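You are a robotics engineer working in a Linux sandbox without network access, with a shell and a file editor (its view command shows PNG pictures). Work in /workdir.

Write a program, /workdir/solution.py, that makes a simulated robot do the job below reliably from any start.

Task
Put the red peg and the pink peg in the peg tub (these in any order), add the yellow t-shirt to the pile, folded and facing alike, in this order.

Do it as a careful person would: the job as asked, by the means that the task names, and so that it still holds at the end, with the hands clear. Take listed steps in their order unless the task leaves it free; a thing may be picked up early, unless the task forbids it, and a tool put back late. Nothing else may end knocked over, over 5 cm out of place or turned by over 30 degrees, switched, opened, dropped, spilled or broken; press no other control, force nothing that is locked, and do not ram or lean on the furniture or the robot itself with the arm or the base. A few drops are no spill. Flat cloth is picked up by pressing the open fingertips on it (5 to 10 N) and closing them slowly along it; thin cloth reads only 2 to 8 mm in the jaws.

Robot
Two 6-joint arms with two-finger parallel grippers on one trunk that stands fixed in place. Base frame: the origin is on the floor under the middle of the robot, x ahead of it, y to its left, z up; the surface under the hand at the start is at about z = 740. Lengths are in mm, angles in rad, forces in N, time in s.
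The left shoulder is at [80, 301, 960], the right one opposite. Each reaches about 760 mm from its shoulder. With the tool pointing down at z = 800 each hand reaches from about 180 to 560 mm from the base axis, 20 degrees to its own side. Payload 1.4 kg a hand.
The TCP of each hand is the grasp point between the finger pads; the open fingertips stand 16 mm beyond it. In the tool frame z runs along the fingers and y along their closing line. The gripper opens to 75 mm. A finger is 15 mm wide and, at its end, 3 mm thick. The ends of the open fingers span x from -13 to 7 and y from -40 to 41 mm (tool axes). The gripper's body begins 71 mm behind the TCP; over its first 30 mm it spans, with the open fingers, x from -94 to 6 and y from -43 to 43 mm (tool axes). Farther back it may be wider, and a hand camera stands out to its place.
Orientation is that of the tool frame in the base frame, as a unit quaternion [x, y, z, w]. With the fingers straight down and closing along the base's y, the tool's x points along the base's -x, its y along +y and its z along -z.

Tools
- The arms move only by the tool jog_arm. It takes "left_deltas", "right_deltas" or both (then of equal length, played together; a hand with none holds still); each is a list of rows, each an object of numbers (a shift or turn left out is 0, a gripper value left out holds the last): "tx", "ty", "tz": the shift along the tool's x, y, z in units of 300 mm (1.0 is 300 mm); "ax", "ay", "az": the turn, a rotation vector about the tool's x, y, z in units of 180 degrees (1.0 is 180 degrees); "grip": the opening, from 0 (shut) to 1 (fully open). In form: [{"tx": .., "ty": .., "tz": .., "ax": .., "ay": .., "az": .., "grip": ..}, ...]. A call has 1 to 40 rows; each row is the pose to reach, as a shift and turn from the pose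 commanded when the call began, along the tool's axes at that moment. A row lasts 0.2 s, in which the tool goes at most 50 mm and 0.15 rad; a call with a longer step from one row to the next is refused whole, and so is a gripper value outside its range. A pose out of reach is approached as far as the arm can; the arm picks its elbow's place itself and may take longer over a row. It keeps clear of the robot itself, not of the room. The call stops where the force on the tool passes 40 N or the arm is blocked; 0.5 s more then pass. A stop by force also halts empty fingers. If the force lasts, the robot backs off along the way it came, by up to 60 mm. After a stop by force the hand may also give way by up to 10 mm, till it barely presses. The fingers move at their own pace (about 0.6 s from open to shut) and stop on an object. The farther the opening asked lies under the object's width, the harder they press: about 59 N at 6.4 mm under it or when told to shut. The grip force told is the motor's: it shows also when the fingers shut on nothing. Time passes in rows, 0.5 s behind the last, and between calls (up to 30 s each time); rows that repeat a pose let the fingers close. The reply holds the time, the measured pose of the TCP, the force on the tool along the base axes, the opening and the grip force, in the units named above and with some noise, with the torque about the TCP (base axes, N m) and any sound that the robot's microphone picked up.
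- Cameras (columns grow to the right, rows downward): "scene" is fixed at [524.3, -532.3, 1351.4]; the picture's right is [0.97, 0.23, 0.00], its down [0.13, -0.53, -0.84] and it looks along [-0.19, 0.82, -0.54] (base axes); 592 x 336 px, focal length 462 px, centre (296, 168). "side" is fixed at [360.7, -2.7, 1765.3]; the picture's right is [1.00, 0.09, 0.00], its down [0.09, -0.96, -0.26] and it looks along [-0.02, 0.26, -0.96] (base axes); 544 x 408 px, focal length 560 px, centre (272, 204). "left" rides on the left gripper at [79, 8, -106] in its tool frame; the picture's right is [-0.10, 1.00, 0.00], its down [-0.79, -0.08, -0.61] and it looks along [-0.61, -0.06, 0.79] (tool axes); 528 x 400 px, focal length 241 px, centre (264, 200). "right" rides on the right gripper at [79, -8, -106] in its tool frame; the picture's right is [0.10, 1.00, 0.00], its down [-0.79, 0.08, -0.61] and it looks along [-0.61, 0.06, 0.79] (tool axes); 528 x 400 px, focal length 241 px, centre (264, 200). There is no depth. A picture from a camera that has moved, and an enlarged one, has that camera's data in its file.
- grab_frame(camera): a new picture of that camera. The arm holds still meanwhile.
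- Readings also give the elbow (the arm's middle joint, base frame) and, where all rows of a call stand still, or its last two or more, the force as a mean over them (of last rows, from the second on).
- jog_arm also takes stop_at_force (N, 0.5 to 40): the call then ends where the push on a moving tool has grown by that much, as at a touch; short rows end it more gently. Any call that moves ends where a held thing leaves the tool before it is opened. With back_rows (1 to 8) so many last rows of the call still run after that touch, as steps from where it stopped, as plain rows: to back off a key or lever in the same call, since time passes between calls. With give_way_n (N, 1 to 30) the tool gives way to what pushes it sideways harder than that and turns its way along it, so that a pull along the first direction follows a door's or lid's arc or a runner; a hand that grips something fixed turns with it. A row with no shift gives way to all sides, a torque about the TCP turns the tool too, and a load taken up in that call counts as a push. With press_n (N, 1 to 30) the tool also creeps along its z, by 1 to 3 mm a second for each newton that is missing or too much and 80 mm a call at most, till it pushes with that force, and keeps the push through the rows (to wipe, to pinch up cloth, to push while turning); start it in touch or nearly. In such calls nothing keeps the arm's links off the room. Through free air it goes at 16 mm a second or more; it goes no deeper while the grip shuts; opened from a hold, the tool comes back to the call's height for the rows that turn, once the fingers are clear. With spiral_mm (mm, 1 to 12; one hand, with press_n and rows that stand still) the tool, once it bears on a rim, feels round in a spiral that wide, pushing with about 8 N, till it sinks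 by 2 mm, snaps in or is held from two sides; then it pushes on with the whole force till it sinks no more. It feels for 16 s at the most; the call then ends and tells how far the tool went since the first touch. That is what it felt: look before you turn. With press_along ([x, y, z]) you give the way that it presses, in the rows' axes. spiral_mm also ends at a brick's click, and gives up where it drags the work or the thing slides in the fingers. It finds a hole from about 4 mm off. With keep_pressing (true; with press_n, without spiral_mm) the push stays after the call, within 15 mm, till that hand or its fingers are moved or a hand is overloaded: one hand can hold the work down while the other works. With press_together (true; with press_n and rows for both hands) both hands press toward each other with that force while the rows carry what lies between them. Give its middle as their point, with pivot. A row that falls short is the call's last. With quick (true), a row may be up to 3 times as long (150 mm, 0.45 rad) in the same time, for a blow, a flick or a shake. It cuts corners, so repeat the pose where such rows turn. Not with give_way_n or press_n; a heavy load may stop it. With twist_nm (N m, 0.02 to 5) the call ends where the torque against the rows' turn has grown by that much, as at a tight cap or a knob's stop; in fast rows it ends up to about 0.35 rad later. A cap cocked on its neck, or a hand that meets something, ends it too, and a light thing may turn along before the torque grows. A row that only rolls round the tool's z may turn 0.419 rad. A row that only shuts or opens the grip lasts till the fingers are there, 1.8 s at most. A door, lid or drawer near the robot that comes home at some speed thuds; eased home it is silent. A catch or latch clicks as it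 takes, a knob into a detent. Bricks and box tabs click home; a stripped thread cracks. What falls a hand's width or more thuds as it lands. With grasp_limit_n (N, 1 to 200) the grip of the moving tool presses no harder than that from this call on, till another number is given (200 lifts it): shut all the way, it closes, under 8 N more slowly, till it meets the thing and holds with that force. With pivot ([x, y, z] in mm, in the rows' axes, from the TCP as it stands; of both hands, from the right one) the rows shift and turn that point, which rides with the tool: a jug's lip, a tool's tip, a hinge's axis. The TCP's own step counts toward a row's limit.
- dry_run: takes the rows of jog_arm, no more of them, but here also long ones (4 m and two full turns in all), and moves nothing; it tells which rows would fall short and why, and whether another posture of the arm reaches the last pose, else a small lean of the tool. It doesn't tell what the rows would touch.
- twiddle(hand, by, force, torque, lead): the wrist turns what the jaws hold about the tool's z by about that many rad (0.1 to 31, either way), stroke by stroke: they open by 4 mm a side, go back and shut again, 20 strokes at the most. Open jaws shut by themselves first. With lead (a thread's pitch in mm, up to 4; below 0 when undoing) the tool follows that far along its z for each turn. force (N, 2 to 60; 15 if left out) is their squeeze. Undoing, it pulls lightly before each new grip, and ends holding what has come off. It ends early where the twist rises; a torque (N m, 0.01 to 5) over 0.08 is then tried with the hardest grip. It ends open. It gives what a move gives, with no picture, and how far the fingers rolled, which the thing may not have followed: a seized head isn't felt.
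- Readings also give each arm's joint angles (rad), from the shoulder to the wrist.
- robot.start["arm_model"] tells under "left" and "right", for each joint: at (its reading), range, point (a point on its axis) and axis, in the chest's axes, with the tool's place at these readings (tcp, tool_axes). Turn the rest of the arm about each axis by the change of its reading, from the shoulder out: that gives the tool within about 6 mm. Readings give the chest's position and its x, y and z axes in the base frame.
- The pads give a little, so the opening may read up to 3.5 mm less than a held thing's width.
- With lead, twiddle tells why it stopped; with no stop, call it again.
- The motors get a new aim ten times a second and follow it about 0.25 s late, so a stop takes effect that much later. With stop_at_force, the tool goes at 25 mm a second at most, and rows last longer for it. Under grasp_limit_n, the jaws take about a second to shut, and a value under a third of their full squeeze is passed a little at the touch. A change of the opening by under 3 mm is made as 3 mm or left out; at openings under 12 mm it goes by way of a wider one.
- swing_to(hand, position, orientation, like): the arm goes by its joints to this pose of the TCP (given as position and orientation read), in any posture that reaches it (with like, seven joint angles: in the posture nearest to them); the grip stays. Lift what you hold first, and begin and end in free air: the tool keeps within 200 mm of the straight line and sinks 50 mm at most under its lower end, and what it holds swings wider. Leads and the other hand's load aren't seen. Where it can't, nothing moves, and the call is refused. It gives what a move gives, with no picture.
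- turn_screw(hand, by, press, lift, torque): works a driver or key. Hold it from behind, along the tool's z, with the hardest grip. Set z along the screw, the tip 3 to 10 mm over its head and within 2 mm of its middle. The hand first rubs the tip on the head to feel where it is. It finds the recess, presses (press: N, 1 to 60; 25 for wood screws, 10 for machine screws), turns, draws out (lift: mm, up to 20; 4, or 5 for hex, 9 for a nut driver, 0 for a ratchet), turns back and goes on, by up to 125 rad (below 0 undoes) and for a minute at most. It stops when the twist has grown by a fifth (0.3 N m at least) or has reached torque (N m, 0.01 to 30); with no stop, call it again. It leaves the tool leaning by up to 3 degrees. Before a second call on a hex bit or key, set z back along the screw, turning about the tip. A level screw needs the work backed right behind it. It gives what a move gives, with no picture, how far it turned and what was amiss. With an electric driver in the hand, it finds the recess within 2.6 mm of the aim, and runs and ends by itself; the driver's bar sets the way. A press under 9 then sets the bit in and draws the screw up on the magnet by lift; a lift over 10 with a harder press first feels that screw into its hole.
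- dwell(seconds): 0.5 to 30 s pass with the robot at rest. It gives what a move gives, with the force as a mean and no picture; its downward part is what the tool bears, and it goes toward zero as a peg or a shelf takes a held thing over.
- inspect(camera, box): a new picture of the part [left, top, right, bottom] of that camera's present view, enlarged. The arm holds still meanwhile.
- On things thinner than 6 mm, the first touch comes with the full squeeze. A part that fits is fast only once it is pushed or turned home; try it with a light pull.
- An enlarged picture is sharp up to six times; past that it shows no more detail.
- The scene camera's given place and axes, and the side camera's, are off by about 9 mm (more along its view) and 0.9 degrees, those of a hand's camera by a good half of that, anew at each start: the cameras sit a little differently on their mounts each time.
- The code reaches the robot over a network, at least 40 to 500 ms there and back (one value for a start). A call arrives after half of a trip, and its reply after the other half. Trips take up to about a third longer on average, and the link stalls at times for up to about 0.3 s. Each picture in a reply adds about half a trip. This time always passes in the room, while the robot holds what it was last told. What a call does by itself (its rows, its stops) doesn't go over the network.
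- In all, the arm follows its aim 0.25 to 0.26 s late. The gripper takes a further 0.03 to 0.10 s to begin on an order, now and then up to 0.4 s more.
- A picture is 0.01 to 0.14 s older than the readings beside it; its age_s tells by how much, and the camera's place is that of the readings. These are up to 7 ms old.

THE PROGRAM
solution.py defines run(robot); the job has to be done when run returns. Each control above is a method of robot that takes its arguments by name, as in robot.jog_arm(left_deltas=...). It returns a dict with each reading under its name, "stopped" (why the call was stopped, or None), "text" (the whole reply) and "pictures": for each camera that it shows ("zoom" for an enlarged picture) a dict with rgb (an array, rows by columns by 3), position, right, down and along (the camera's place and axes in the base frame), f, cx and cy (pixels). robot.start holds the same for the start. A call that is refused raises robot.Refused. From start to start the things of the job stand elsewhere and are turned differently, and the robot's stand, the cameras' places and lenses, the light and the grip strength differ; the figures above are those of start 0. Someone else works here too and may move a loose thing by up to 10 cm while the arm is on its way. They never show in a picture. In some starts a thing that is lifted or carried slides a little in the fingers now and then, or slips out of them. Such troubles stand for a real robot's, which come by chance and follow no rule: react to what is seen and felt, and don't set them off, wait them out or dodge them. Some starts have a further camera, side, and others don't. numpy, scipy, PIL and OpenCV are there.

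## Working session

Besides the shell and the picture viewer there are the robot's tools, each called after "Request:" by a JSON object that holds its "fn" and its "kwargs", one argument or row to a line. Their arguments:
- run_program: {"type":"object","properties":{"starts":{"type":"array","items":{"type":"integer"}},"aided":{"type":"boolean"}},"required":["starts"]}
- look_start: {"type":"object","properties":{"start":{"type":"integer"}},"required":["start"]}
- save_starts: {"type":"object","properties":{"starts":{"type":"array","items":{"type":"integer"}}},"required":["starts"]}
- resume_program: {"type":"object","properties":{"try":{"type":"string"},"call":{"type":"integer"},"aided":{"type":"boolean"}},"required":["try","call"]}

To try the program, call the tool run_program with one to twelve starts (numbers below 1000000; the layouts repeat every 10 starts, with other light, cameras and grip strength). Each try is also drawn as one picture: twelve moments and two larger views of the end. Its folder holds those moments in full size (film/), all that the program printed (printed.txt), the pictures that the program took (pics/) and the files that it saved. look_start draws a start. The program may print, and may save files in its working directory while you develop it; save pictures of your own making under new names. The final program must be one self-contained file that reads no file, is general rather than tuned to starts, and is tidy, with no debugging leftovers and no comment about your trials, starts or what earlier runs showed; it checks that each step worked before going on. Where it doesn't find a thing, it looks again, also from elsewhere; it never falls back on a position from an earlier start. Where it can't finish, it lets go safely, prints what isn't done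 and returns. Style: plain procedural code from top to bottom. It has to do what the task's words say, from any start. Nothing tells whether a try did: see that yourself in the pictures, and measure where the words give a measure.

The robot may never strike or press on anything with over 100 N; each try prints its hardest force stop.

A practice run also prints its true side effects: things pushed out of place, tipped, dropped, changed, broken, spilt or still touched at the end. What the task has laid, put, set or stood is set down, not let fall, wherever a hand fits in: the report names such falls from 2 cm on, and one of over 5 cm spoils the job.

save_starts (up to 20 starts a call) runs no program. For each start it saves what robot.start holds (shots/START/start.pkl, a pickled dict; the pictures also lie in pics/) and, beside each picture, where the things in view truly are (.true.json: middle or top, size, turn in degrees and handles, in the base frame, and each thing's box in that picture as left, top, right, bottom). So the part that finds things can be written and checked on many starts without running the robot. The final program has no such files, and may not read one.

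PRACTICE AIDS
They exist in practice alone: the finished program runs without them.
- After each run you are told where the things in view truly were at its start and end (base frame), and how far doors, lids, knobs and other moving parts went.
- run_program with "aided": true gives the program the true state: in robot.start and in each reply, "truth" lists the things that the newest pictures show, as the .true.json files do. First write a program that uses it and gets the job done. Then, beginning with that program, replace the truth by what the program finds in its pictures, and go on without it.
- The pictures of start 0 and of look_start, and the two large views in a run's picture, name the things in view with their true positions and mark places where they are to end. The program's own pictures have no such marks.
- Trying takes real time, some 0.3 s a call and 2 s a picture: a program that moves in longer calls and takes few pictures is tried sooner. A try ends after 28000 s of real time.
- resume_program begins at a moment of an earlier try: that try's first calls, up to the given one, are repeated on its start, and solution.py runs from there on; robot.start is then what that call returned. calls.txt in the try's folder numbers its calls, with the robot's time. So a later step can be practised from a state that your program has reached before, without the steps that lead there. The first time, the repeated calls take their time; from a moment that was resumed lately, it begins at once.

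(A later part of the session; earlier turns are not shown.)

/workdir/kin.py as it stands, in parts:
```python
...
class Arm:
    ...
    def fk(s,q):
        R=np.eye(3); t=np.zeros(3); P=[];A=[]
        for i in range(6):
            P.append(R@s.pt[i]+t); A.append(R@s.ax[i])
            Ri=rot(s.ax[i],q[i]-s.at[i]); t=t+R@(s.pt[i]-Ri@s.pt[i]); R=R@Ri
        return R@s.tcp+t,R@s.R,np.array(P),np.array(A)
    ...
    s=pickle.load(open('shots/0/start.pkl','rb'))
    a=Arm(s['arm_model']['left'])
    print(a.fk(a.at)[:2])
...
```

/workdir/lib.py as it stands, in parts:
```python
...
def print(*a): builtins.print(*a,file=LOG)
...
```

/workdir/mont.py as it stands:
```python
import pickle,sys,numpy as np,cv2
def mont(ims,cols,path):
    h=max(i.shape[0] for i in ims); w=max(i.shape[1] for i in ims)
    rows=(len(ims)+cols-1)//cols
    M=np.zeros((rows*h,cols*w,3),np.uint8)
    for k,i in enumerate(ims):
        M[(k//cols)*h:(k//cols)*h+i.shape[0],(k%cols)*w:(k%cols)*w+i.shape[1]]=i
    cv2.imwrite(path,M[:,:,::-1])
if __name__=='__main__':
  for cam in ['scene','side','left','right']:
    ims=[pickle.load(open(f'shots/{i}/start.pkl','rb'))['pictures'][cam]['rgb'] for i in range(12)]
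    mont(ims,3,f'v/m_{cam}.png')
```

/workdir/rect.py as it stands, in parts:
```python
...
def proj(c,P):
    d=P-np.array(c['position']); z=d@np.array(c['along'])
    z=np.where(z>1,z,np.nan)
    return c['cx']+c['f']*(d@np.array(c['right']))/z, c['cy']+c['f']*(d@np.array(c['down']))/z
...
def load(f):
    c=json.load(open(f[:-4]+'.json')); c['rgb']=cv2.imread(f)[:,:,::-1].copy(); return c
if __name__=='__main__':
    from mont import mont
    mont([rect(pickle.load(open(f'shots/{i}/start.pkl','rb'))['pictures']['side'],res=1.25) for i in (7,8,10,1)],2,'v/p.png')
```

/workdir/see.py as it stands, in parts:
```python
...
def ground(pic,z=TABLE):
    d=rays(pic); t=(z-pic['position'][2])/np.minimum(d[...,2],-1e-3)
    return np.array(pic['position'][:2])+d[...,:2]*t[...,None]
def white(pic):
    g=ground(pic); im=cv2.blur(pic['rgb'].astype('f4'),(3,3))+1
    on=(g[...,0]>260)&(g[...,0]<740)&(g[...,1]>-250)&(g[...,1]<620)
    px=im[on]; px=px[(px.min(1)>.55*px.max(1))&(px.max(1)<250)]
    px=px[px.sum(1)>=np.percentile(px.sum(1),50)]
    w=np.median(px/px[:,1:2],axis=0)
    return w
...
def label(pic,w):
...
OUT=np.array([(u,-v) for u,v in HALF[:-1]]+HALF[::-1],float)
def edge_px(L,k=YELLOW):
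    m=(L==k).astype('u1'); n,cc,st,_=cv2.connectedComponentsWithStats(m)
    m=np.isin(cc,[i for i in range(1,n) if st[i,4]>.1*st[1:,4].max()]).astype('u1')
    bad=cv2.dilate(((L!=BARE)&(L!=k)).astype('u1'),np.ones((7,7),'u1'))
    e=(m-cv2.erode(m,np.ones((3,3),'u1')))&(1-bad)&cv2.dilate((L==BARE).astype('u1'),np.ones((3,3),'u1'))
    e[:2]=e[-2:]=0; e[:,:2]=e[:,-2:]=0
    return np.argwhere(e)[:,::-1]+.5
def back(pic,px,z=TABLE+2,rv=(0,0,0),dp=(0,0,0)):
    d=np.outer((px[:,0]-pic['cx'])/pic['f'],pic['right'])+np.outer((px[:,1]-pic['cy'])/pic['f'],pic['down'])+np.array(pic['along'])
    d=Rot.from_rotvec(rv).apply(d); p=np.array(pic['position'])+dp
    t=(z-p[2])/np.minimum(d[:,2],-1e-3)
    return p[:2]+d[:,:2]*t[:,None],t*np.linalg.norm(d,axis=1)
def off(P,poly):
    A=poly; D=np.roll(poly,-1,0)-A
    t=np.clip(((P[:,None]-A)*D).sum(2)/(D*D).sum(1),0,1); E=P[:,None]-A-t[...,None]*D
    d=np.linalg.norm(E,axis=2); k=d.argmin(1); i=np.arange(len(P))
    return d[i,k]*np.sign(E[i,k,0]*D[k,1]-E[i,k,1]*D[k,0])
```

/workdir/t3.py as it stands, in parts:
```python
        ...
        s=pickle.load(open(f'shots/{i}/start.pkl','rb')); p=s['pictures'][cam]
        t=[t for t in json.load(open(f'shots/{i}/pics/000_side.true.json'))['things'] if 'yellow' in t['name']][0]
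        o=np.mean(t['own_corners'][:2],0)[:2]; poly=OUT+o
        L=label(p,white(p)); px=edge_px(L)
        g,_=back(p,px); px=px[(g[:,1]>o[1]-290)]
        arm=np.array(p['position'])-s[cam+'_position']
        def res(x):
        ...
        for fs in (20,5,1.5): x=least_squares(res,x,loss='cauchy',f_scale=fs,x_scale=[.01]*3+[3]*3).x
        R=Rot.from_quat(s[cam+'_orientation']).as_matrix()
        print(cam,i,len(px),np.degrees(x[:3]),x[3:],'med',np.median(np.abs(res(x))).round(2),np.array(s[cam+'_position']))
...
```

```bash
cd /workdir && cat > t4.py <<'E'
import pickle,json,sys,numpy as np,cv2
from see import *
from rect import proj
from mont import mont
from kin import Arm,J
from scipy.optimize import least_squares
np.set_printoptions(precision=1,suppress=True,linewidth=200)
def fixed(arm,r,h,pic,x,mode):
    q=np.array(r[h+'_joint angles'])[J]; p,R,P,A=arm.fk(q)
    dq=x[:6].copy()
    tcp=np.array(r[h+'_position']); Rt=Rot.from_quat(r[h+'_orientation']).as_matrix()
    if mode>0:
        # gravity lever
        lev=np.array([np.cross(A[i],(tcp-60*Rt[:,2])-P[i])[2] for i in range(6)])/400
        dq=dq+x[12:18]*lev
    p2,R2,_,_=arm.fk(q+dq); dR=R2@R.T; t2=tcp+p2-p
    c=dict(pic); Rm=dR@Rt@Rot.from_rotvec(x[6:9]).as_matrix()@Rt.T
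    for k in('right','down','along'): c[k]=Rm@np.array(pic[k])
    c['position']=t2+dR@(np.array(pic['position'])-tcp+Rt@x[9:12])
    return c,t2-tcp,dR
if __name__=='__main__':
  for st in (0,3,4,7):
    start,D=pickle.load(open(f'runs/010_start{st}/cal.pkl','rb'))
    t=[t for t in start['truth'] if 'yellow' in t['name']][0]; o=np.array([259.5,t['neck'][1]]); poly=OUT+o
    ims=[]
    for h in ('left','right'):
        arm=Arm(start['arm_model'][h]); w=white(start['pictures'][h]); V=[]
        for hh,r,p in D:
            if hh!=h: continue
            L=label(p,w); px=edge_px(L); g,d=back(p,px); px=px[(np.abs(off(g,poly))<15+.12*d)&(g[:,1]>o[1]-275)]; px=px[::max(1,len(px)//120)]
            V.append((r,p,px,L))
        for mode in (0,1):
            def res(x,each=False):
                out=[]
                for r,p,px,L in V:
                    c=fixed(arm,r,h,p,x,mode)[0]; g,d=back(c,px); out.append(off(g,poly)/(d+100)*400)
                if each: return out
                return np.concatenate(out+[x[:6]/.03,x[6:9]/.008,x[9:12]/4,x[12:]/.02])
            x=np.zeros(18)
            for fs in (10,2): x=least_squares(res,x,loss='cauchy',f_scale=fs,x_scale=[.01]*9+[3]*3+[.01]*6,max_nfev=15).x
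            print(st,h,mode,'dq',np.degrees(x[:6]),'mr',np.degrees(x[6:9]),'mt',x[9:12],'g',np.degrees(x[12:]))
            print('     ',np.array([np.median(np.abs(e)) if len(e) else -1 for e in res(x,True)]))
        print('   tip err',[fixed(arm,r,h,p,x,mode)[1].round().astype(int).tolist() for r,p,_,_ in V[5:9]],[np.degrees(Rot.from_matrix(fixed(arm,r,h,p,x,mode)[2]).as_rotvec()).round(1).tolist() for r,p,_,_ in V[5:9]])
        for r,p,px,L in V[:12]:
            im=p['rgb'].copy(); c=fixed(arm,r,h,p,x,mode)[0]
            pp=np.concatenate([np.linspace(a,b,20) for a,b in zip(poly,np.roll(poly,-1,0))])
            u,v=proj(c,np.c_[pp,np.full(len(pp),742)])
            for a,b in zip(u,v):
                if np.isfinite(a) and abs(a)+abs(b)<3000: cv2.circle(im,(int(a),int(b)),2,(255,0,0),-1)
            ims.append(cv2.resize(im,None,fx=.55,fy=.55,interpolation=cv2.INTER_AREA))
    if st==3: mont(ims,6,'v/p.png')
E
time python3 t4.py
```

```text
0 left 0 dq [ 0.4  0.2  0.3 -1.7  0.4 -1.9] mr [ 0.5 -0.5  0.1] mt [ 4.5  1.9 -2.2] g [0. 0. 0. 0. 0. 0.]
      [1.  0.7 1.7 1.3 2.3 2.4 2.6 1.8 1.7 1.3 0.7 1.6 0.7]
0 left 1 dq [ 0.3 -2.5  1.6 -1.   0.3 -1.9] mr [ 0.4 -0.2  0.2] mt [4.1 1.9 7. ] g [  0.   -1.2   1.8  -4.7  -2.5 -15.2]
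      [0.8 0.8 2.  1.1 1.6 2.4 2.8 1.5 1.2 1.  0.8 1.4 0.7]
   tip err [[2, -1, 7], [1, -1, 8], [0, -2, 8], [3, -2, 5]] [[0.9, -1.1, -2.0], [0.8, -1.5, -1.9], [-0.4, -1.5, -1.9], [-0.5, -2.6, -1.9]]
0 right 0 dq [ -1.4   1.1  -1.2   1.6  -0.8 -50.1] mr [ 0.5 -0.5 51.4] mt [-41.6 100.   -0.8] g [0. 0. 0. 0. 0. 0.]
      [1.7 0.6 1.6 2.6 1.1 8.  3.1 2.4 5.1 0.7 1.8 0.9 0.9]
0 right 1 dq [ -1.5  -0.7   2.5   0.6  -1.1 -20. ] mr [ 0.2  0.2 21. ] mt [-4.8 43.9  5.3] g [  0.   -0.1   3.7 -10.4 -10.5  13.3]
      [0.7 1.  1.9 2.1 1.2 6.4 2.5 3.  1.6 1.1 2.  1.4 1.2]
   tip err [[-2, -26, 4], [7, -27, 3], [22, -17, 5], [16, -8, 1]] [[-6.8, 2.7, 17.3], [-9.1, -4.3, 15.5], [-5.8, -6.3, 16.7], [-0.3, -7.5, 16.6]]
3 left 0 dq [ -0.3   1.1  -1.9   3.2   0.5 -28.2] mr [  0.4  -1.  -28.2] mt [ -0.5 -58.2   6.6] g [0. 0. 0. 0. 0. 0.]
      [1.8 1.2 2.  2.1 3.2 6.7 1.8 1.6 1.5 4.4 5.2 1.7 1.3]
3 left 1 dq [-0.6  1.1 -1.6  2.2  0.  -1. ] mr [ 0.1  0.2 -0.3] mt [8.6 1.3 5.7] g [ -0.    0.5  -0.   -7.2  -9.2 -11.2]
      [1.2 1.9 2.  1.4 1.5 4.4 2.3 1.5 0.6 3.4 1.9 1.1 1.1]
   tip err [[-3, 6, 2], [-2, 8, 0], [3, 6, 0], [1, 4, 1]] [[0.5, 1.7, -0.3], [1.4, 1.8, -0.3], [2.1, 0.6, -0.3], [1.2, 1.1, -0.2]]
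3 right 0 dq [-0.5  0.8 -0.3  0.6  0.1 -6.5] mr [0.7 0.2 0.5] mt [  8.9   4.6 -20.6] g [0. 0. 0. 0. 0. 0.]
      [1.3 1.2 1.8 2.3 2.  2.9 3.7 1.4 2.1 1.  1.9 1.2 1.7]
3 right 1 dq [-0.1  1.4  0.2  0.9  0.3 -6.5] mr [0.3 0.5 0.4] mt [ 10.8   0.9 -15.2] g [ 0.   0.7  2.1 -7.5 -7.4 -1. ]
      [0.9 1.2 1.8 1.2 2.2 2.5 3.8 1.2 1.  0.5 2.3 1.4 1.4]
   tip err [[-1, -7, 0], [1, -8, -1], [5, -6, 0], [6, -3, -3]] [[-2.7, 1.4, 5.9], [-3.8, -1.0, 5.3], [-2.6, -2.3, 5.6], [-1.2, -2.3, 5.6]]
4 left 0 dq [ -0.3   0.4   0.4  -1.5  -0.9 -17.1] mr [  0.2  -0.8 -17.2] mt [ -3.4 -40.5   0.6] g [0. 0. 0. 0. 0. 0.]
      [1.1 0.7 2.5 1.6 3.6 2.7 6.4 1.5 2.3 0.8 1.1 1.5 0.7]
4 left 1 dq [ -0.8  -2.8   3.   -0.1  -1.3 -42.6] mr [ -0.   -0.5 -41.8] mt [-28.7 -87.7  13.4] g [ -0.   -1.9   4.9  -6.4  -1.8 -17.7]
      [0.8 0.9 1.7 1.6 1.5 5.7 2.4 1.  1.3 1.1 1.5 1.1 1.9]
   tip err [[3, 35, 10], [19, 30, 11], [32, 13, 11], [31, -7, 12]] [[15.5, 3.2, -38.7], [19.6, -7.9, -36.4], [11.6, -15.2, -37.3], [1.0, -21.2, -36.5]]
4 right 0 dq [ 0.2 -2.   5.1 -6.9 -0.5 -2.4] mr [ 0.3 -0.2  7.7] mt [  5.2  21.3 -19.6] g [0. 0. 0. 0. 0. 0.]
      [ 1.2  1.   0.8  1.  22.7 91.   3.   4.1  1.8  0.7  0.6  1.5  0.9]
4 right 1 dq [ 0.3 -6.7  6.9 -4.3 -0.5 -8. ] mr [ 0.5 -0.2 13.2] mt [ 2.  34.7 -1.2] g [-0.  -2.9  4.1 -4.4 -0.8 -6.8]
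      [ 1.1  0.8  0.8  1.  21.6 87.3  3.2  1.9  1.1  0.7  0.9  2.   0.7]
   tip err [[0, -2, 11], [1, -2, 12], [3, 2, 11], [1, -2, 11]] [[-1.7, -2.4, 7.8], [-2.1, -4.8, 7.1], [0.5, -3.9, 7.4], [3.0, -6.0, 7.4]]
7 left 0 dq [ -0.9   0.7  -0.3   0.2  -0.7 -14.9] mr [  0.4  -0.7 -12.1] mt [ -1.3 -27.   -1. ] g [0. 0. 0. 0. 0. 0.]
      [1.5 1.3 2.8 2.5 2.1 5.9 2.4 2.  4.9 3.6 3.6 1.9 0.8]
7 left 1 dq [-1.  -2.   2.2  0.4 -1.2 -3.9] mr [ 0.3  0.5 -0.3] mt [-1.7 -1.3  6. ] g [  0.   -1.1   3.5  -9.   -5.4 -21.9]
      [1.  1.1 3.2 1.8 1.2 6.8 1.3 1.3 2.4 2.  2.5 1.7 0.6]
   tip err [[-3, 8, 5], [-1, 9, 5], [5, 7, 5], [1, 3, 4]] [[0.4, 0.7, -3.0], [1.3, 0.3, -3.0], [1.1, -0.2, -3.0], [-0.6, -1.2, -2.7]]
7 right 0 dq [-1.6  1.1  0.3  1.  -0.3  0.3] mr [0.4 0.6 0.3] mt [  6.    9.5 -16.3] g [0. 0. 0. 0. 0. 0.]
      [ 2.8  0.8  2.9  4.2 14.8  5.8  3.8  1.9  1.   1.7  1.4  0.8  2. ]
7 right 1 dq [-1.1  0.9  0.7  2.8 -0.1  1.2] mr [ 0.5  1.4 -0.4] mt [ 8.8  4.4 -3. ] g [  0.    0.3   4.2 -11.4 -12.3   1.9]
      [ 0.8  1.1  1.5  1.9 10.2  5.1  3.4  1.1  0.5  0.7  1.7  2.   1.2]
   tip err [[-1, -9, 3], [1, -12, 3], [8, -9, 4], [2, -7, 1]] [[0.0, 1.6, -2.2], [-1.0, 2.1, -2.4], [-1.7, 1.0, -2.3], [-2.2, 1.8, -2.3]]
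real	0m38.825s
user	1m8.505s
sys	0m0.282s
```

View /workdir/v/p.png

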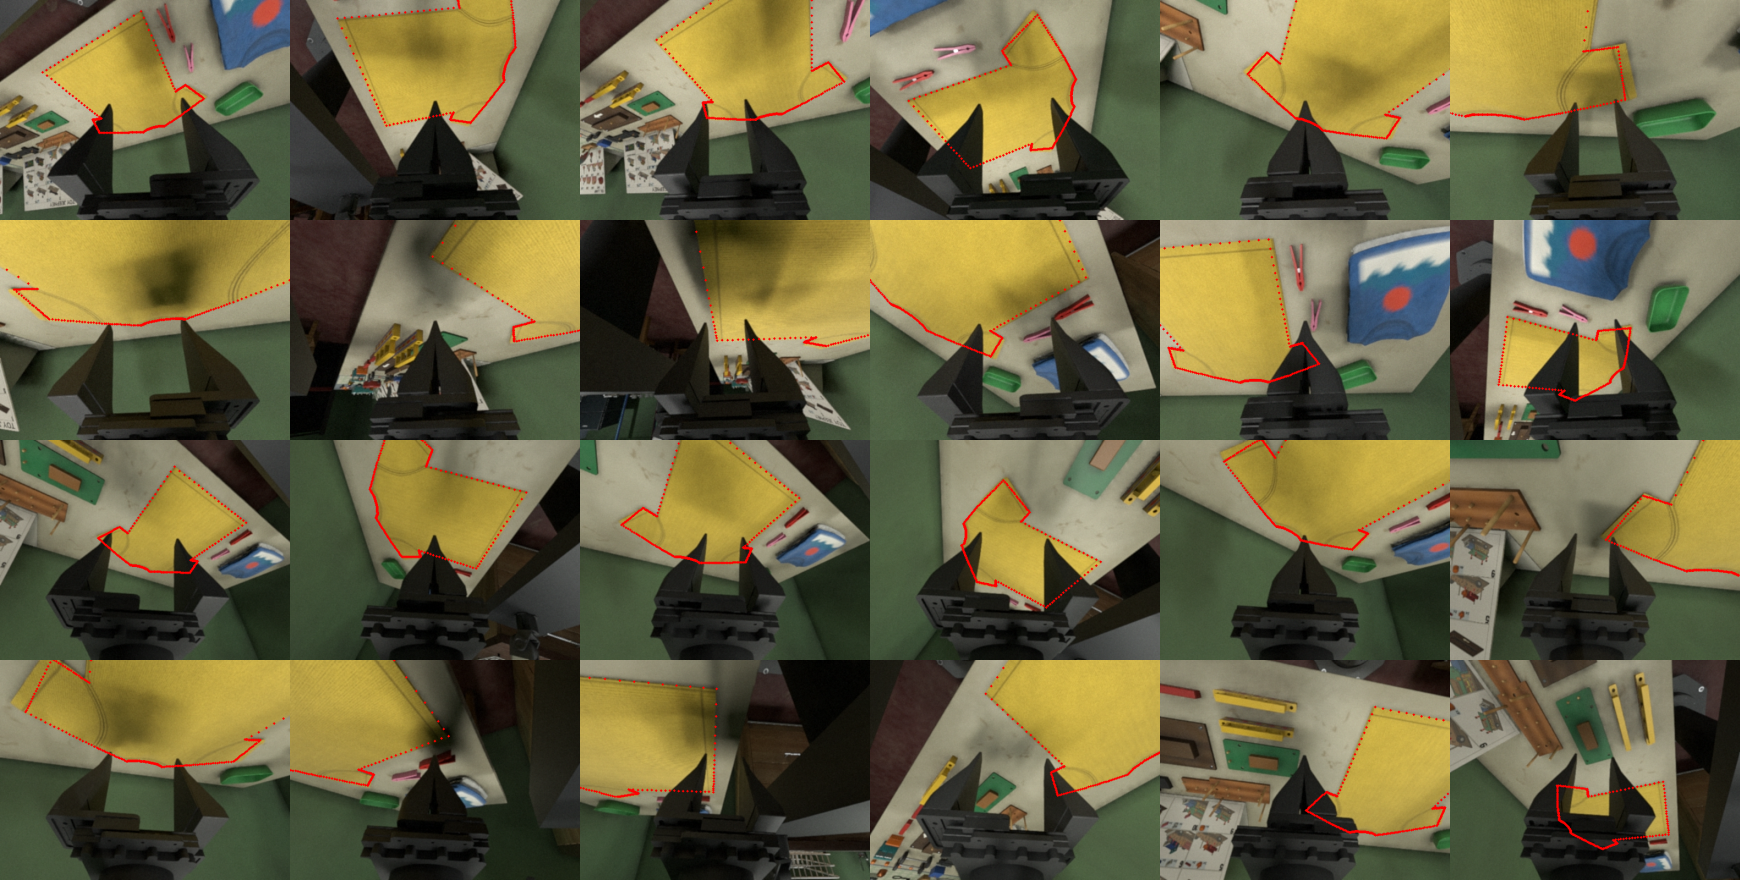

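```bash
cd /workdir && cat > t5.py <<'E'
import pickle,json,sys,numpy as np,cv2
from see import *
from rect import proj,rect,load
from scipy.optimize import least_squares
np.set_printoptions(precision=1,suppress=True,linewidth=200)
# outline from fixed cameras, each with a free pose
V=[]
for i in range(20):
    s=pickle.load(open(f'shots/{i}/start.pkl','rb'))
    t=[t for t in json.load(open(f'shots/{i}/pics/000_side.true.json'))['things'] if 'yellow' in t['name']][0]
    o=np.array([t['own_corners'][0][0]+.5,t['neck'][1]])
    for cam in ('side','scene'):
        p=s['pictures'][cam]; L=label(p,white(p)); px=edge_px(L); g,d=back(p,px); px=px[np.abs(off(g,OUT+o))<40]
        if len(px)<550: continue
        def res(x): return np.r_[off(back(p,px[::4],rv=x[:3],dp=x[3:])[0],OUT+o),x[:3]/.03,x[3:]/15]
        x=least_squares(res,np.zeros(6),loss='soft_l1',f_scale=2,x_scale=[.01]*3+[3]*3).x
        V.append(back(p,px,rv=x[:3],dp=x[3:])[0]-o)
P=np.concatenate(V); print(len(V))
im=np.full((1100,1200,3),255,'u1')
f=lambda P:np.c_[600-2.2*P[:,1],1050-2.2*P[:,0]].astype(int)
for a in f(P): cv2.circle(im,tuple(map(int,a)),1,(0,0,0),-1)
cv2.polylines(im,[f(OUT).astype('i4')],True,(0,0,255),1)
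for g in range(-250,500,50):
    cv2.line(im,(0,int(1050-2.2*g)),(1200,int(1050-2.2*g)),(200,160,0)); cv2.line(im,(int(600-2.2*g),0),(int(600-2.2*g),1100),(200,160,0))
    cv2.putText(im,str(g),(0,int(1050-2.2*g)),0,.5,0); cv2.putText(im,str(g),(int(600-2.2*g),15),0,.5,0)
cv2.imwrite('v/p.png',im)
E
python3 t5.py
```

```text
34
```

View /workdir/v/p.png

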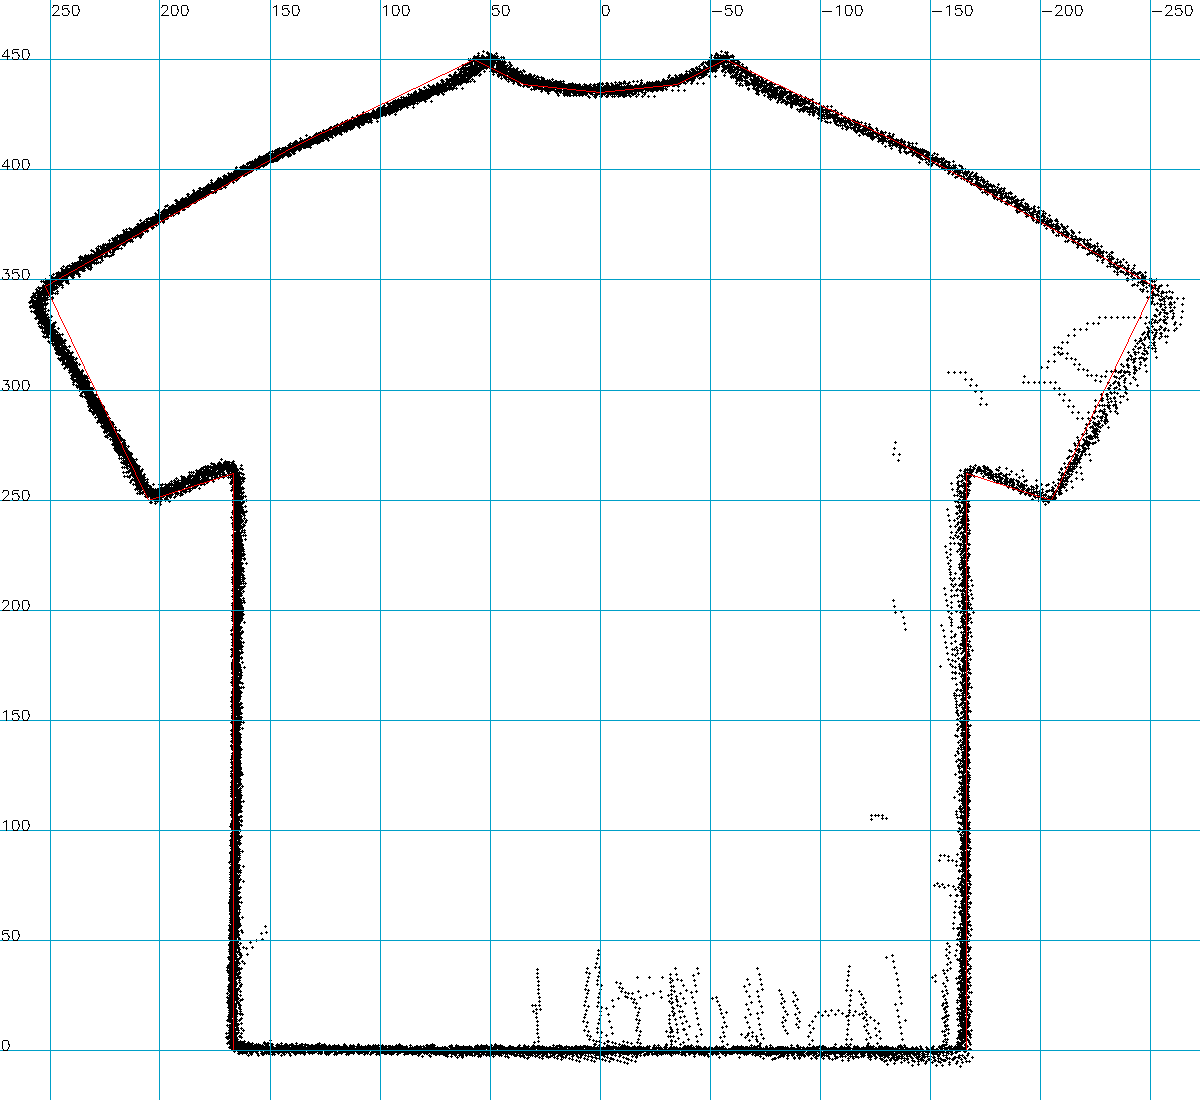

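```bash
cd /workdir && cat > t6.py <<'E'
import pickle,json,sys,numpy as np,cv2
from see import *
from rect import proj
from mont import mont
np.set_printoptions(precision=1,suppress=True,linewidth=200)
ims=[]
for i in range(20):
    s=pickle.load(open(f'shots/{i}/start.pkl','rb'))
    for h in ('left','right'):
        p=s['pictures'][h]; R=Rot.from_quat(s[h+'_orientation']).as_matrix(); w=s[h+'_grip_width']
        P=np.array(s[h+'_position'])+np.array([[7,-w/2-1.5,16],[7,w/2+1.5,16]])@R.T
        u,v=proj(p,P)
        if i<10:
          for a,b in zip(u,v):
            c=cv2.resize(p['rgb'][int(b)-25:int(b)+25,int(a)-25:int(a)+25],None,fx=4,fy=4,interpolation=0)
            cv2.circle(c,(int((a%1+25)*4),int((b%1+25)*4)),3,(255,0,0),-1); ims.append(c)
        if i<3: print(h,(np.array(p['position'])-s[h+'_position'])@R,p['f'],p['cx'],p['cy'])
mont(ims,8,'v/p.png')
E
python3 t6.py
```

```text
left [  79.7    7.7 -106.5] 241.4 264.0 200.0
right [  80.1   -5.9 -106.3] 241.4 264.0 200.0
left [  78.8    7.8 -106.5] 241.4 264.0 200.0
right [  77.7   -8.  -106.1] 241.4 264.0 200.0
left [  79.8    7.9 -106.6] 241.4 264.0 200.0
right [  80.3   -6.9 -106.2] 241.4 264.0 200.0
```

View /workdir/v/p.png

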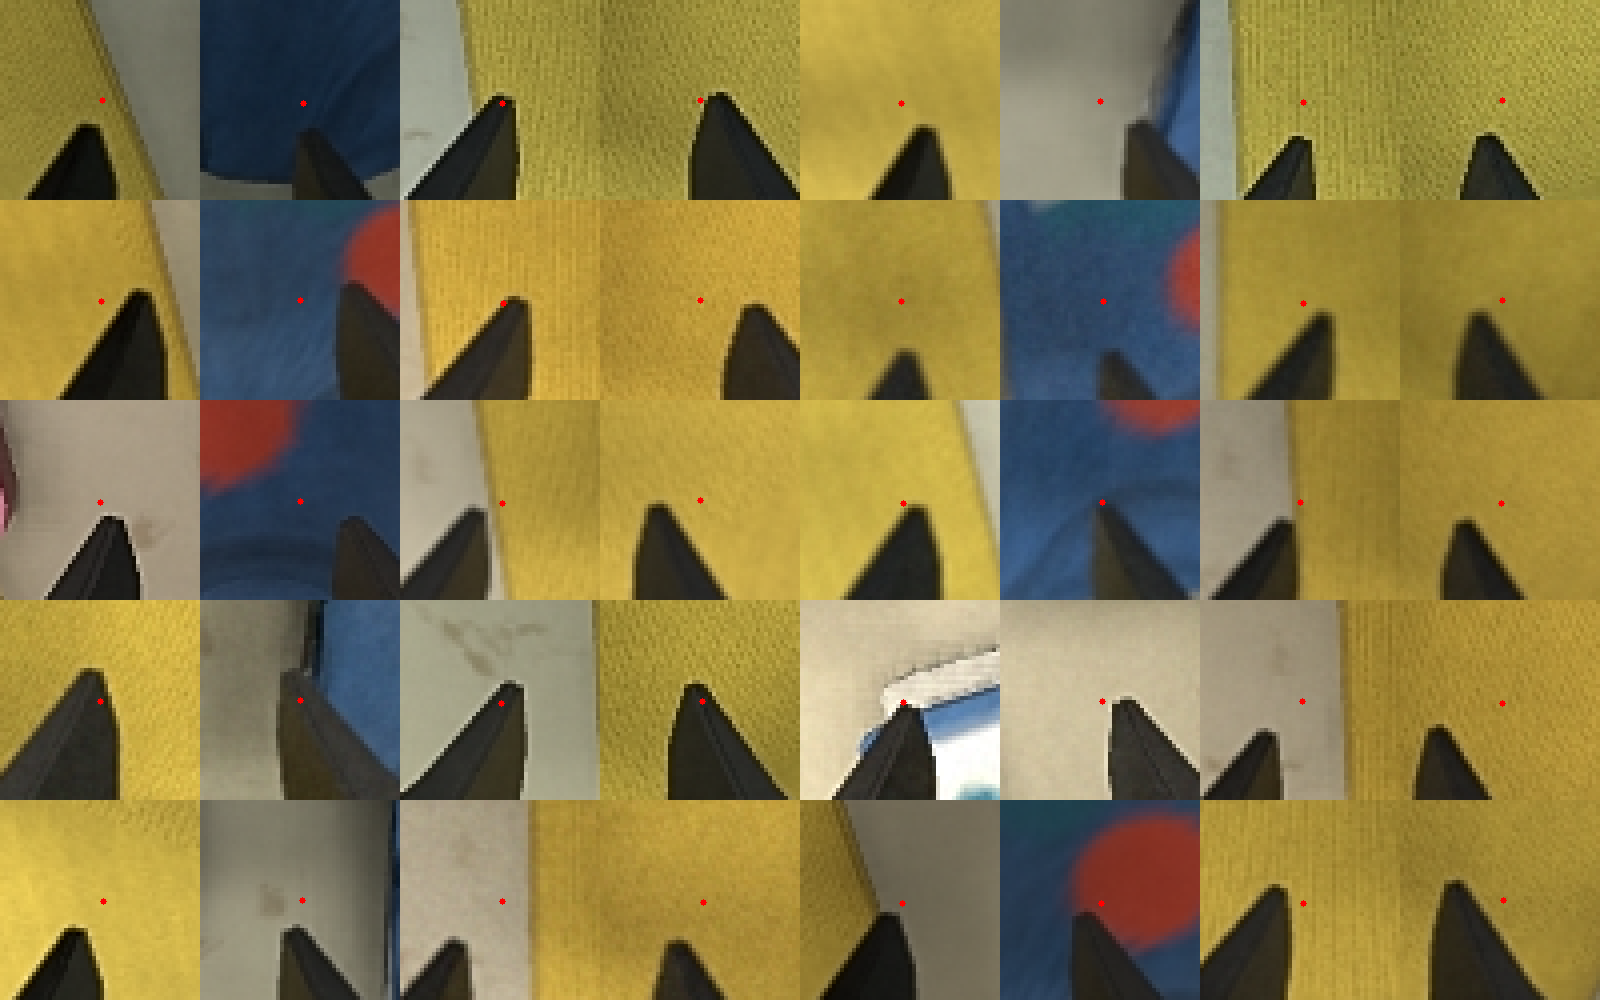

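```bash
cd /workdir && cat > t7.py <<'E'
import pickle,json,sys,numpy as np,cv2
from see import *
from rect import proj
from kin import Arm,J
np.set_printoptions(precision=1,suppress=True,linewidth=220)
HALF=np.array([(0,166.5),(265,166.5),(251,204),(341,259),(402,156),(440,68),(450,53),(439,33),(435,0)])
def outline(H): return np.r_[H[:-1]*[1,-1],H[::-1]]
def rv(v): return cv2.Rodrigues(np.asarray(v,float))[0]
def tips(pics,r,h):
    v=np.max([cv2.GaussianBlur(p['rgb'].max(2).astype('f4'),(0,0),.7)/np.percentile(p['rgb'].max(2),80) for p in pics],0)
    R=Rot.from_quat(r[h+'_orientation']).as_matrix(); w=r[h+'_grip_width']
    T=np.array([[5.5,-w/2-1.5,16],[5.5,w/2+1.5,16]]); out=[]
    for a,b in zip(*proj(pics[0],np.array(r[h+'_position'])+T@R.T)):
        a,b=int(a)-25,int(b)-25; c=v[b:b+55,a:a+50]; m=c<(np.percentile(c,3)+np.percentile(c,80))/2
        n,cc,st,_=cv2.connectedComponentsWithStats(m.astype('u1')); k=1+st[1:,4].argmax(); y,x=np.nonzero(cc==k)
        out.append((a+x[y<=y.min()+1].mean()+.5,b+y.min()))
    return T,np.array(out)
class View:
    def __init__(s,arm,h,r,p,px):
        s.h=h; s.p=p; s.px=px; q=np.array(r[h+'_joint angles'])[J]; _,_,s.P,s.A=arm.fk(q); s.q=q
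        s.tcp=np.array(r[h+'_position']); s.R=Rot.from_quat(r[h+'_orientation']).as_matrix()
        s.cp=(np.array(p['position'])-s.tcp)@s.R; s.cR=s.R.T@np.array([p['right'],p['down'],p['along']]).T
        s.lev=np.cross(s.A,(s.tcp+s.R@[10,0,-100])-s.P)[:,2]/100
        s.d=np.c_[(px-[p['cx'],p['cy']])/p['f'],np.ones(len(px))]
    def hand(s,x,mode):
        dq=x[:6]+(x[12:18]*s.lev if mode==1 else x[12:18]*np.tanh(s.lev*4) if mode==2 else x[12:18]*s.lev+x[18:24]*s.dir if mode==3 else 0)
        return s.tcp+dq@np.cross(s.A,s.tcp-s.P),rv(dq@s.A)@s.R
    def cam(s,x,mode):
        t,R=s.hand(x,mode); return t+R@(s.cp+x[9:12]),R@rv(x[6:9])@s.cR
    def ground(s,x,mode):
        c,R=s.cam(x,mode); d=s.d@R.T; t=(742-c[2])/np.minimum(d[:,2],-.05)
        return c[:2]+d[:,:2]*t[:,None],t*np.linalg.norm(d,axis=1)**2/np.sqrt(np.maximum(-d[:,2],.05)*np.linalg.norm(d,axis=1))
def solve(res,x,sig,its=(20,10,5,3,2,2,2)):
    for sc in its:
        e,f=res(x); Jm=np.array([np.concatenate(res(x+np.eye(len(x))[i]*sig[i]*.02))-np.r_[e,f] for i in range(len(x))]).T/.02
        w=np.r_[.1/(1+(e/sc)**2)/sc**2*4,np.ones(len(f))]
        x=x-sig*np.linalg.solve(Jm.T@(Jm*w[:,None])+np.eye(len(x)),Jm.T@(w*np.r_[e,f])+x/sig)
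    return x
def load(st):
    start,D=pickle.load(open(f'runs/010_start{st}/cal.pkl','rb'))
    t=[t for t in start['truth'] if 'yellow' in t['name']][0]; o=np.array([259.5,t['neck'][1]]); V=[]; T={}
    for h in ('left','right'):
        arm=Arm(start['arm_model'][h]); w=white(start['pictures'][h]); E=[(r,p) for hh,r,p in D if hh==h]; prev=None
        T[h]=tips([p for r,p in E[::3]],E[0][0],h)
        for r,p in E:
            L=label(p,w); px=edge_px(L); g,d=back(p,px); px=px[(np.abs(off(g,outline(HALF)+o))<15+.12*d)&(g[:,1]>o[1]-275)&(d<650)]; px=px[::max(1,len(px)//80)]
            v=View(arm,h,r,p,px); v.dir=np.sign(v.q-prev) if prev is not None else np.zeros(6); prev=v.q; V.append(v)
    return o,V,T
N=24
def fit(o,V,T,mode,free=True,known=False):
    def res(x,each=False):
        X={'left':x[:N],'right':x[N:2*N]}; s=x[2*N:2*N+3]; poly=outline(HALF+x[2*N+3:].reshape(-1,2))@rv([0,0,s[2]])[:2,:2].T+o+s[:2]
        e=[]; f=[]
        for v in V:
            g,d=v.ground(X[v.h],mode); e.append(off(g,poly)/(d+100)*400)
        for h in X:
            v=[v for v in V if v.h==h][0]; d=(T[h][0]-v.cp-X[h][9:12])@(rv(X[h][6:9])@v.cR)
            f.append((d[:,:2]/d[:,2:]*v.p['f']+[v.p['cx'],v.p['cy']]-T[h][1]).ravel()/1.)
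        return e if each else (np.concatenate(e),np.concatenate(f))
    sig=np.r_[np.tile(np.r_[[.015]*3,[.04]*3,[.008]*3,[4]*3,[.003]*3,[.02]*3,[.005]*6],2),[.1,.1,1e-4] if known else [30,30,.1],[3 if free else .01]*HALF.size]
    sig[2*N+3]=.01; sig[-1]=.01
    x=solve(res,np.zeros(len(sig)),sig); return x,res(x,True),res(x)[1]
if __name__=='__main__':
  for st in (0,3,4,7):
    o,V,T=load(st)
    for mode in (0,1,2,3):
        x,e,f=fit(o,V,T,mode)
        print(st,mode,'shirt',x[2*N:2*N+3]*[1,1,57.3],'rms',np.mean([np.abs(a).clip(0,6).mean() for a in e]).round(2),np.array([np.median(np.abs(a)) for a in e]))
        if mode in(1,3):
            for k in (0,N): print('      dq',np.degrees(x[k:k+6]),'mr',np.degrees(x[k+6:k+9]),'mt',x[k+9:k+12],'g',np.degrees(x[k+12:k+18]).round(2).tolist(),np.degrees(x[k+18:k+24]))
        if mode==1: print('      ',(HALF+x[2*N+3:].reshape(-1,2)).round().astype(int).tolist(),f)
E
time OMP_NUM_THREADS=1 python3 t7.py
```

```text
0 0 shirt [-2.8 -1.  -1.1] rms 1.36 [1.  0.9 0.8 1.1 0.6 0.9 1.  1.  1.2 1.3 0.7 1.4 0.5 0.8 0.9 1.1 1.2 1.1 0.9 1.3 1.  3.8 0.7 2.7 0.7 0.7]
0 1 shirt [-3.6 -0.1 -1. ] rms 1.27 [1.2 0.8 0.7 1.3 0.6 0.7 0.8 1.  0.9 1.1 0.6 1.5 0.5 0.8 1.  1.2 1.1 1.2 1.  1.6 0.9 2.5 0.8 2.6 0.9 0.8]
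      dq [ 0.8 -1.2  0.5 -1.   0.2 -2.2] mr [ 0.3 -0.1  0.1] mt [1.5 1.1 3.5] g [0.0, -0.21, 0.06, -0.54, -0.38, -0.62] [0. 0. 0. 0. 0. 0.]
      dq [-1.2 -0.1  0.3  2.1 -0.7  2.2] mr [ 0.2 -0.4 -0.2] mt [-2.  -0.2  2.2] g [0.0, -0.08, 0.26, -0.65, -0.42, -0.36] [0. 0. 0. 0. 0. 0.]
       [[0, 168], [264, 166], [248, 205], [341, 263], [399, 155], [434, 64], [446, 53], [432, 35], [429, 0]] [ 2.4  0.3 -2.1  1.   0.5  0.4 -3.   1.2]
0 2 shirt [-2.1 -0.3 -1.1] rms 1.32 [1.4 0.8 0.7 1.1 0.6 0.8 0.8 1.  0.9 1.  0.6 1.2 0.7 0.7 1.1 1.  1.2 1.4 1.  1.4 0.9 2.9 0.7 3.4 0.8 0.6]
0 3 shirt [-1.3  1.2 -1. ] rms 1.06 [1.  0.7 0.4 1.  0.7 0.9 0.7 1.  0.8 0.6 0.8 1.3 0.4 0.5 1.  0.8 0.9 0.9 0.8 0.6 1.3 1.  0.5 1.1 0.8 1. ]
      dq [ 0.5 -1.3  0.5 -1.1  0.1 -2.6] mr [0.4 0.  0. ] mt [0.5 1.3 4.2] g [0.0, -0.24, 0.08, -0.37, -0.29, 0.34] [-0.1 -0.   0.  -0.1 -0.1 -0.3]
      dq [-1.1  0.  -0.   1.9 -0.6  2.2] mr [-0.   0.  -0.2] mt [-3.2 -0.9  2.3] g [0.0, -0.04, 0.19, -0.94, -0.66, -0.3] [-0.2 -0.   0.  -0.  -0.2 -0.1]
3 0 shirt [-11.    0.5   0.2] rms 1.34 [1.2 0.7 1.2 1.3 1.2 0.8 1.5 0.7 0.6 1.6 1.7 1.8 0.8 0.9 0.8 0.9 1.  1.3 0.5 2.4 1.2 1.  0.7 2.2 0.8 0.4]
3 1 shirt [-11.    1.6   0.3] rms 1.2 [1.3 0.8 1.  0.9 0.9 0.5 0.9 0.9 0.5 1.3 0.6 2.1 0.7 0.9 0.9 1.  0.9 1.3 0.6 2.  1.  0.6 0.8 2.  0.6 0.6]
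      dq [-0.1 -0.2 -0.7  2.9  0.3 -0.1] mr [-0.1  0.3  0.1] mt [ 5.8 -0.4  2.1] g [0.0, -0.13, -0.1, -0.82, -1.01, -0.87] [0. 0. 0. 0. 0. 0.]
      dq [ 0.9  0.1  0.6  1.6  0.5 -5.2] mr [ 0.3  0.1 -0.4] mt [  9.    0.1 -13.3] g [0.0, -0.01, 0.28, -0.76, -0.37, -0.56] [0. 0. 0. 0. 0. 0.]
       [[0, 167], [265, 166], [250, 205], [341, 261], [400, 156], [435, 65], [446, 53], [433, 35], [429, 0]] [ 1.9  0.7 -1.9  1.4  1.   1.  -2.2  0.3]
3 2 shirt [-10.6   0.8   0.2] rms 1.29 [1.5 0.7 1.2 1.1 0.9 0.8 1.3 0.9 0.6 1.5 0.9 1.7 1.  0.9 0.8 1.  1.  1.5 0.6 2.2 1.2 1.  0.8 2.2 0.7 0.4]
3 3 shirt [-9.1  1.8  0.3] rms 0.94 [1.2 0.7 0.7 0.7 1.1 0.7 0.7 0.8 0.7 0.6 0.4 1.7 0.5 0.8 0.5 0.4 0.7 0.7 0.4 0.9 0.8 0.5 0.5 0.7 0.6 0.9]
      dq [-0.4 -0.5 -0.7  2.8  0.1 -0.5] mr [-0.   0.3  0. ] mt [ 5.1 -0.2  3. ] g [0.0, -0.17, -0.14, -0.46, -0.53, 0.09] [-0.1 -0.   0.  -0.1 -0.2 -0.4]
      dq [ 0.8 -0.6  0.5  1.6  0.6 -5.1] mr [ 0.1  0.3 -0.5] mt [  7.3  -0.5 -12. ] g [0.0, -0.12, 0.23, -0.61, -0.1, -1.03] [-0.  -0.   0.1  0.  -0.3 -0.1]
4 0 shirt [5.1 5.6 1.6] rms 1.58 [ 0.8  0.6  1.5  1.2  0.9  1.   0.9  0.5  1.4  1.6  1.3  0.9  0.6  0.8  0.6  0.8  1.4 19.6 53.6  0.5  0.8  1.1  1.   1.1  0.7  0.8]
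4 1 shirt [4.4 7.5 2.1] rms 1.44 [ 0.9  0.7  1.2  1.1  0.8  0.8  0.9  0.6  1.2  1.1  0.7  1.   0.5  0.8  0.6  0.7  1.6 20.1 52.7  0.9  0.8  0.6  0.6  0.9  0.4  0.8]
      dq [-2.4 -1.7  1.2 -0.7 -1.1 -0.4] mr [ 0.  -0.2 -0.2] mt [-2.3 -4.8  7.1] g [0.0, -0.32, 0.18, -0.65, -0.7, -0.42] [0. 0. 0. 0. 0. 0.]
      dq [ 1.  -0.1  0.3 -3.4 -1.   4. ] mr [ 0.6 -0.2  0.2] mt [ 3.8  5.8 -5.4] g [0.0, -0.12, 0.34, -0.99, -0.55, -1.03] [0. 0. 0. 0. 0. 0.]
       [[0, 167], [265, 165], [248, 204], [341, 261], [397, 154], [434, 62], [447, 54], [432, 35], [428, 0]] [ 1.4  0.3 -2.4  0.4  2.4  0.7 -1.2  0. ]
4 2 shirt [7.7 6.9 2.1] rms 1.57 [ 1.1  0.6  1.2  1.2  0.9  1.3  0.8  0.5  0.8  1.5  1.3  0.8  0.6  0.9  1.2  0.7  1.6 19.9 52.9  1.4  0.8  0.5  0.5  1.6  0.5  0.7]
4 3 shirt [10.9  7.9  2.9] rms 1.53 [ 0.6  0.6  0.6  0.8  1.1  0.8  0.9  0.6  0.6  0.7  0.5  0.8  1.2  1.   1.5  1.4  1.7 21.7 36.8  1.4  0.8  0.9  0.8  1.2  0.8  1.2]
      dq [-3.2 -1.2  0.4 -0.7 -1.2 -0.6] mr [ 0.2 -0.1 -0.3] mt [-2.9 -4.5  7.7] g [0.0, -0.26, 0.11, -0.41, -0.43, -0.18] [-0.2 -0.1  0.  -0.  -0.2 -0.2]
      dq [ 0.6  0.4 -1.4 -3.1 -0.9  2.5] mr [ 0.5 -0.5  0.3] mt [ 3.5  5.7 -3.3] g [0.0, -0.34, 0.28, 0.33, -0.6, -0.35] [-0.  -0.2  0.1 -0.1 -0.1 -0.7]
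7 0 shirt [-10.2  -2.3  -0.7] rms 1.47 [ 1.1  0.6  1.4  1.1  0.7  0.8  1.5  1.3  2.1  2.   1.1  1.   0.7  0.7  0.6  1.   1.1 11.8  0.5  2.   1.   0.4  0.9  0.9  0.7  0.7]
7 1 shirt [-10.4  -1.5  -0.5] rms 1.32 [ 1.1  0.6  1.   1.1  0.7  0.7  1.2  1.3  1.9  1.6  0.6  1.   0.5  0.6  0.8  1.2  1.  11.3  0.5  1.2  0.9  0.3  0.8  0.7  0.8  0.7]
      dq [ 0.2 -1.2  0.7  1.  -0.8 -2.7] mr [ 0.   0.1 -0. ] mt [-1.5 -3.5  0.9] g [0.0, -0.23, 0.11, -0.65, -0.62, -0.87] [0. 0. 0. 0. 0. 0.]
      dq [-0.4 -0.1  0.3  3.1  0.3  1.6] mr [0.3 0.8 0.1] mt [ 7.   7.4 -7.9] g [0.0, -0.06, 0.17, -0.8, -0.71, -0.93] [0. 0. 0. 0. 0. 0.]
       [[0, 166], [265, 166], [249, 204], [342, 262], [400, 156], [435, 65], [448, 54], [433, 35], [429, 0]] [ 1.6  0.3 -2.4  1.   2.   0.7 -1.3  0.8]
7 2 shirt [-9.2 -1.7 -0.6] rms 1.37 [ 1.4  0.5  1.   1.   0.8  0.9  0.9  1.3  1.6  2.2  0.9  0.8  0.8  0.6  0.6  1.   1.2 11.4  0.6  1.1  1.   0.3  0.7  1.2  0.8  0.7]
7 3 shirt [-8.1 -2.  -0.7] rms 1.13 [ 0.9  0.7  0.6  0.6  0.8  0.6  0.6  1.1  1.5  0.9  0.4  1.2  1.1  0.6  0.6  0.5  0.9 12.1  0.4  0.5  0.8  0.3  0.4  0.4  0.5  0.5]
      dq [ 0.2 -1.3  0.5  0.7 -0.8 -2.9] mr [ 0.2  0.2 -0.1] mt [-2.5 -3.   1.9] g [0.0, -0.23, 0.02, -0.4, -0.36, -0.07] [-0.2 -0.1  0.  -0.1 -0.2 -0.2]
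      dq [-0.6 -0.3  0.3  3.   0.4  1.6] mr [0.1 0.9 0.1] mt [ 6.2  7.1 -7.2] g [0.0, -0.08, 0.11, -0.63, -0.57, -0.96] [-0.  -0.  -0.  -0.1 -0.2 -0. ]
real	0m41.936s
user	0m41.306s
sys	0m0.171s
```

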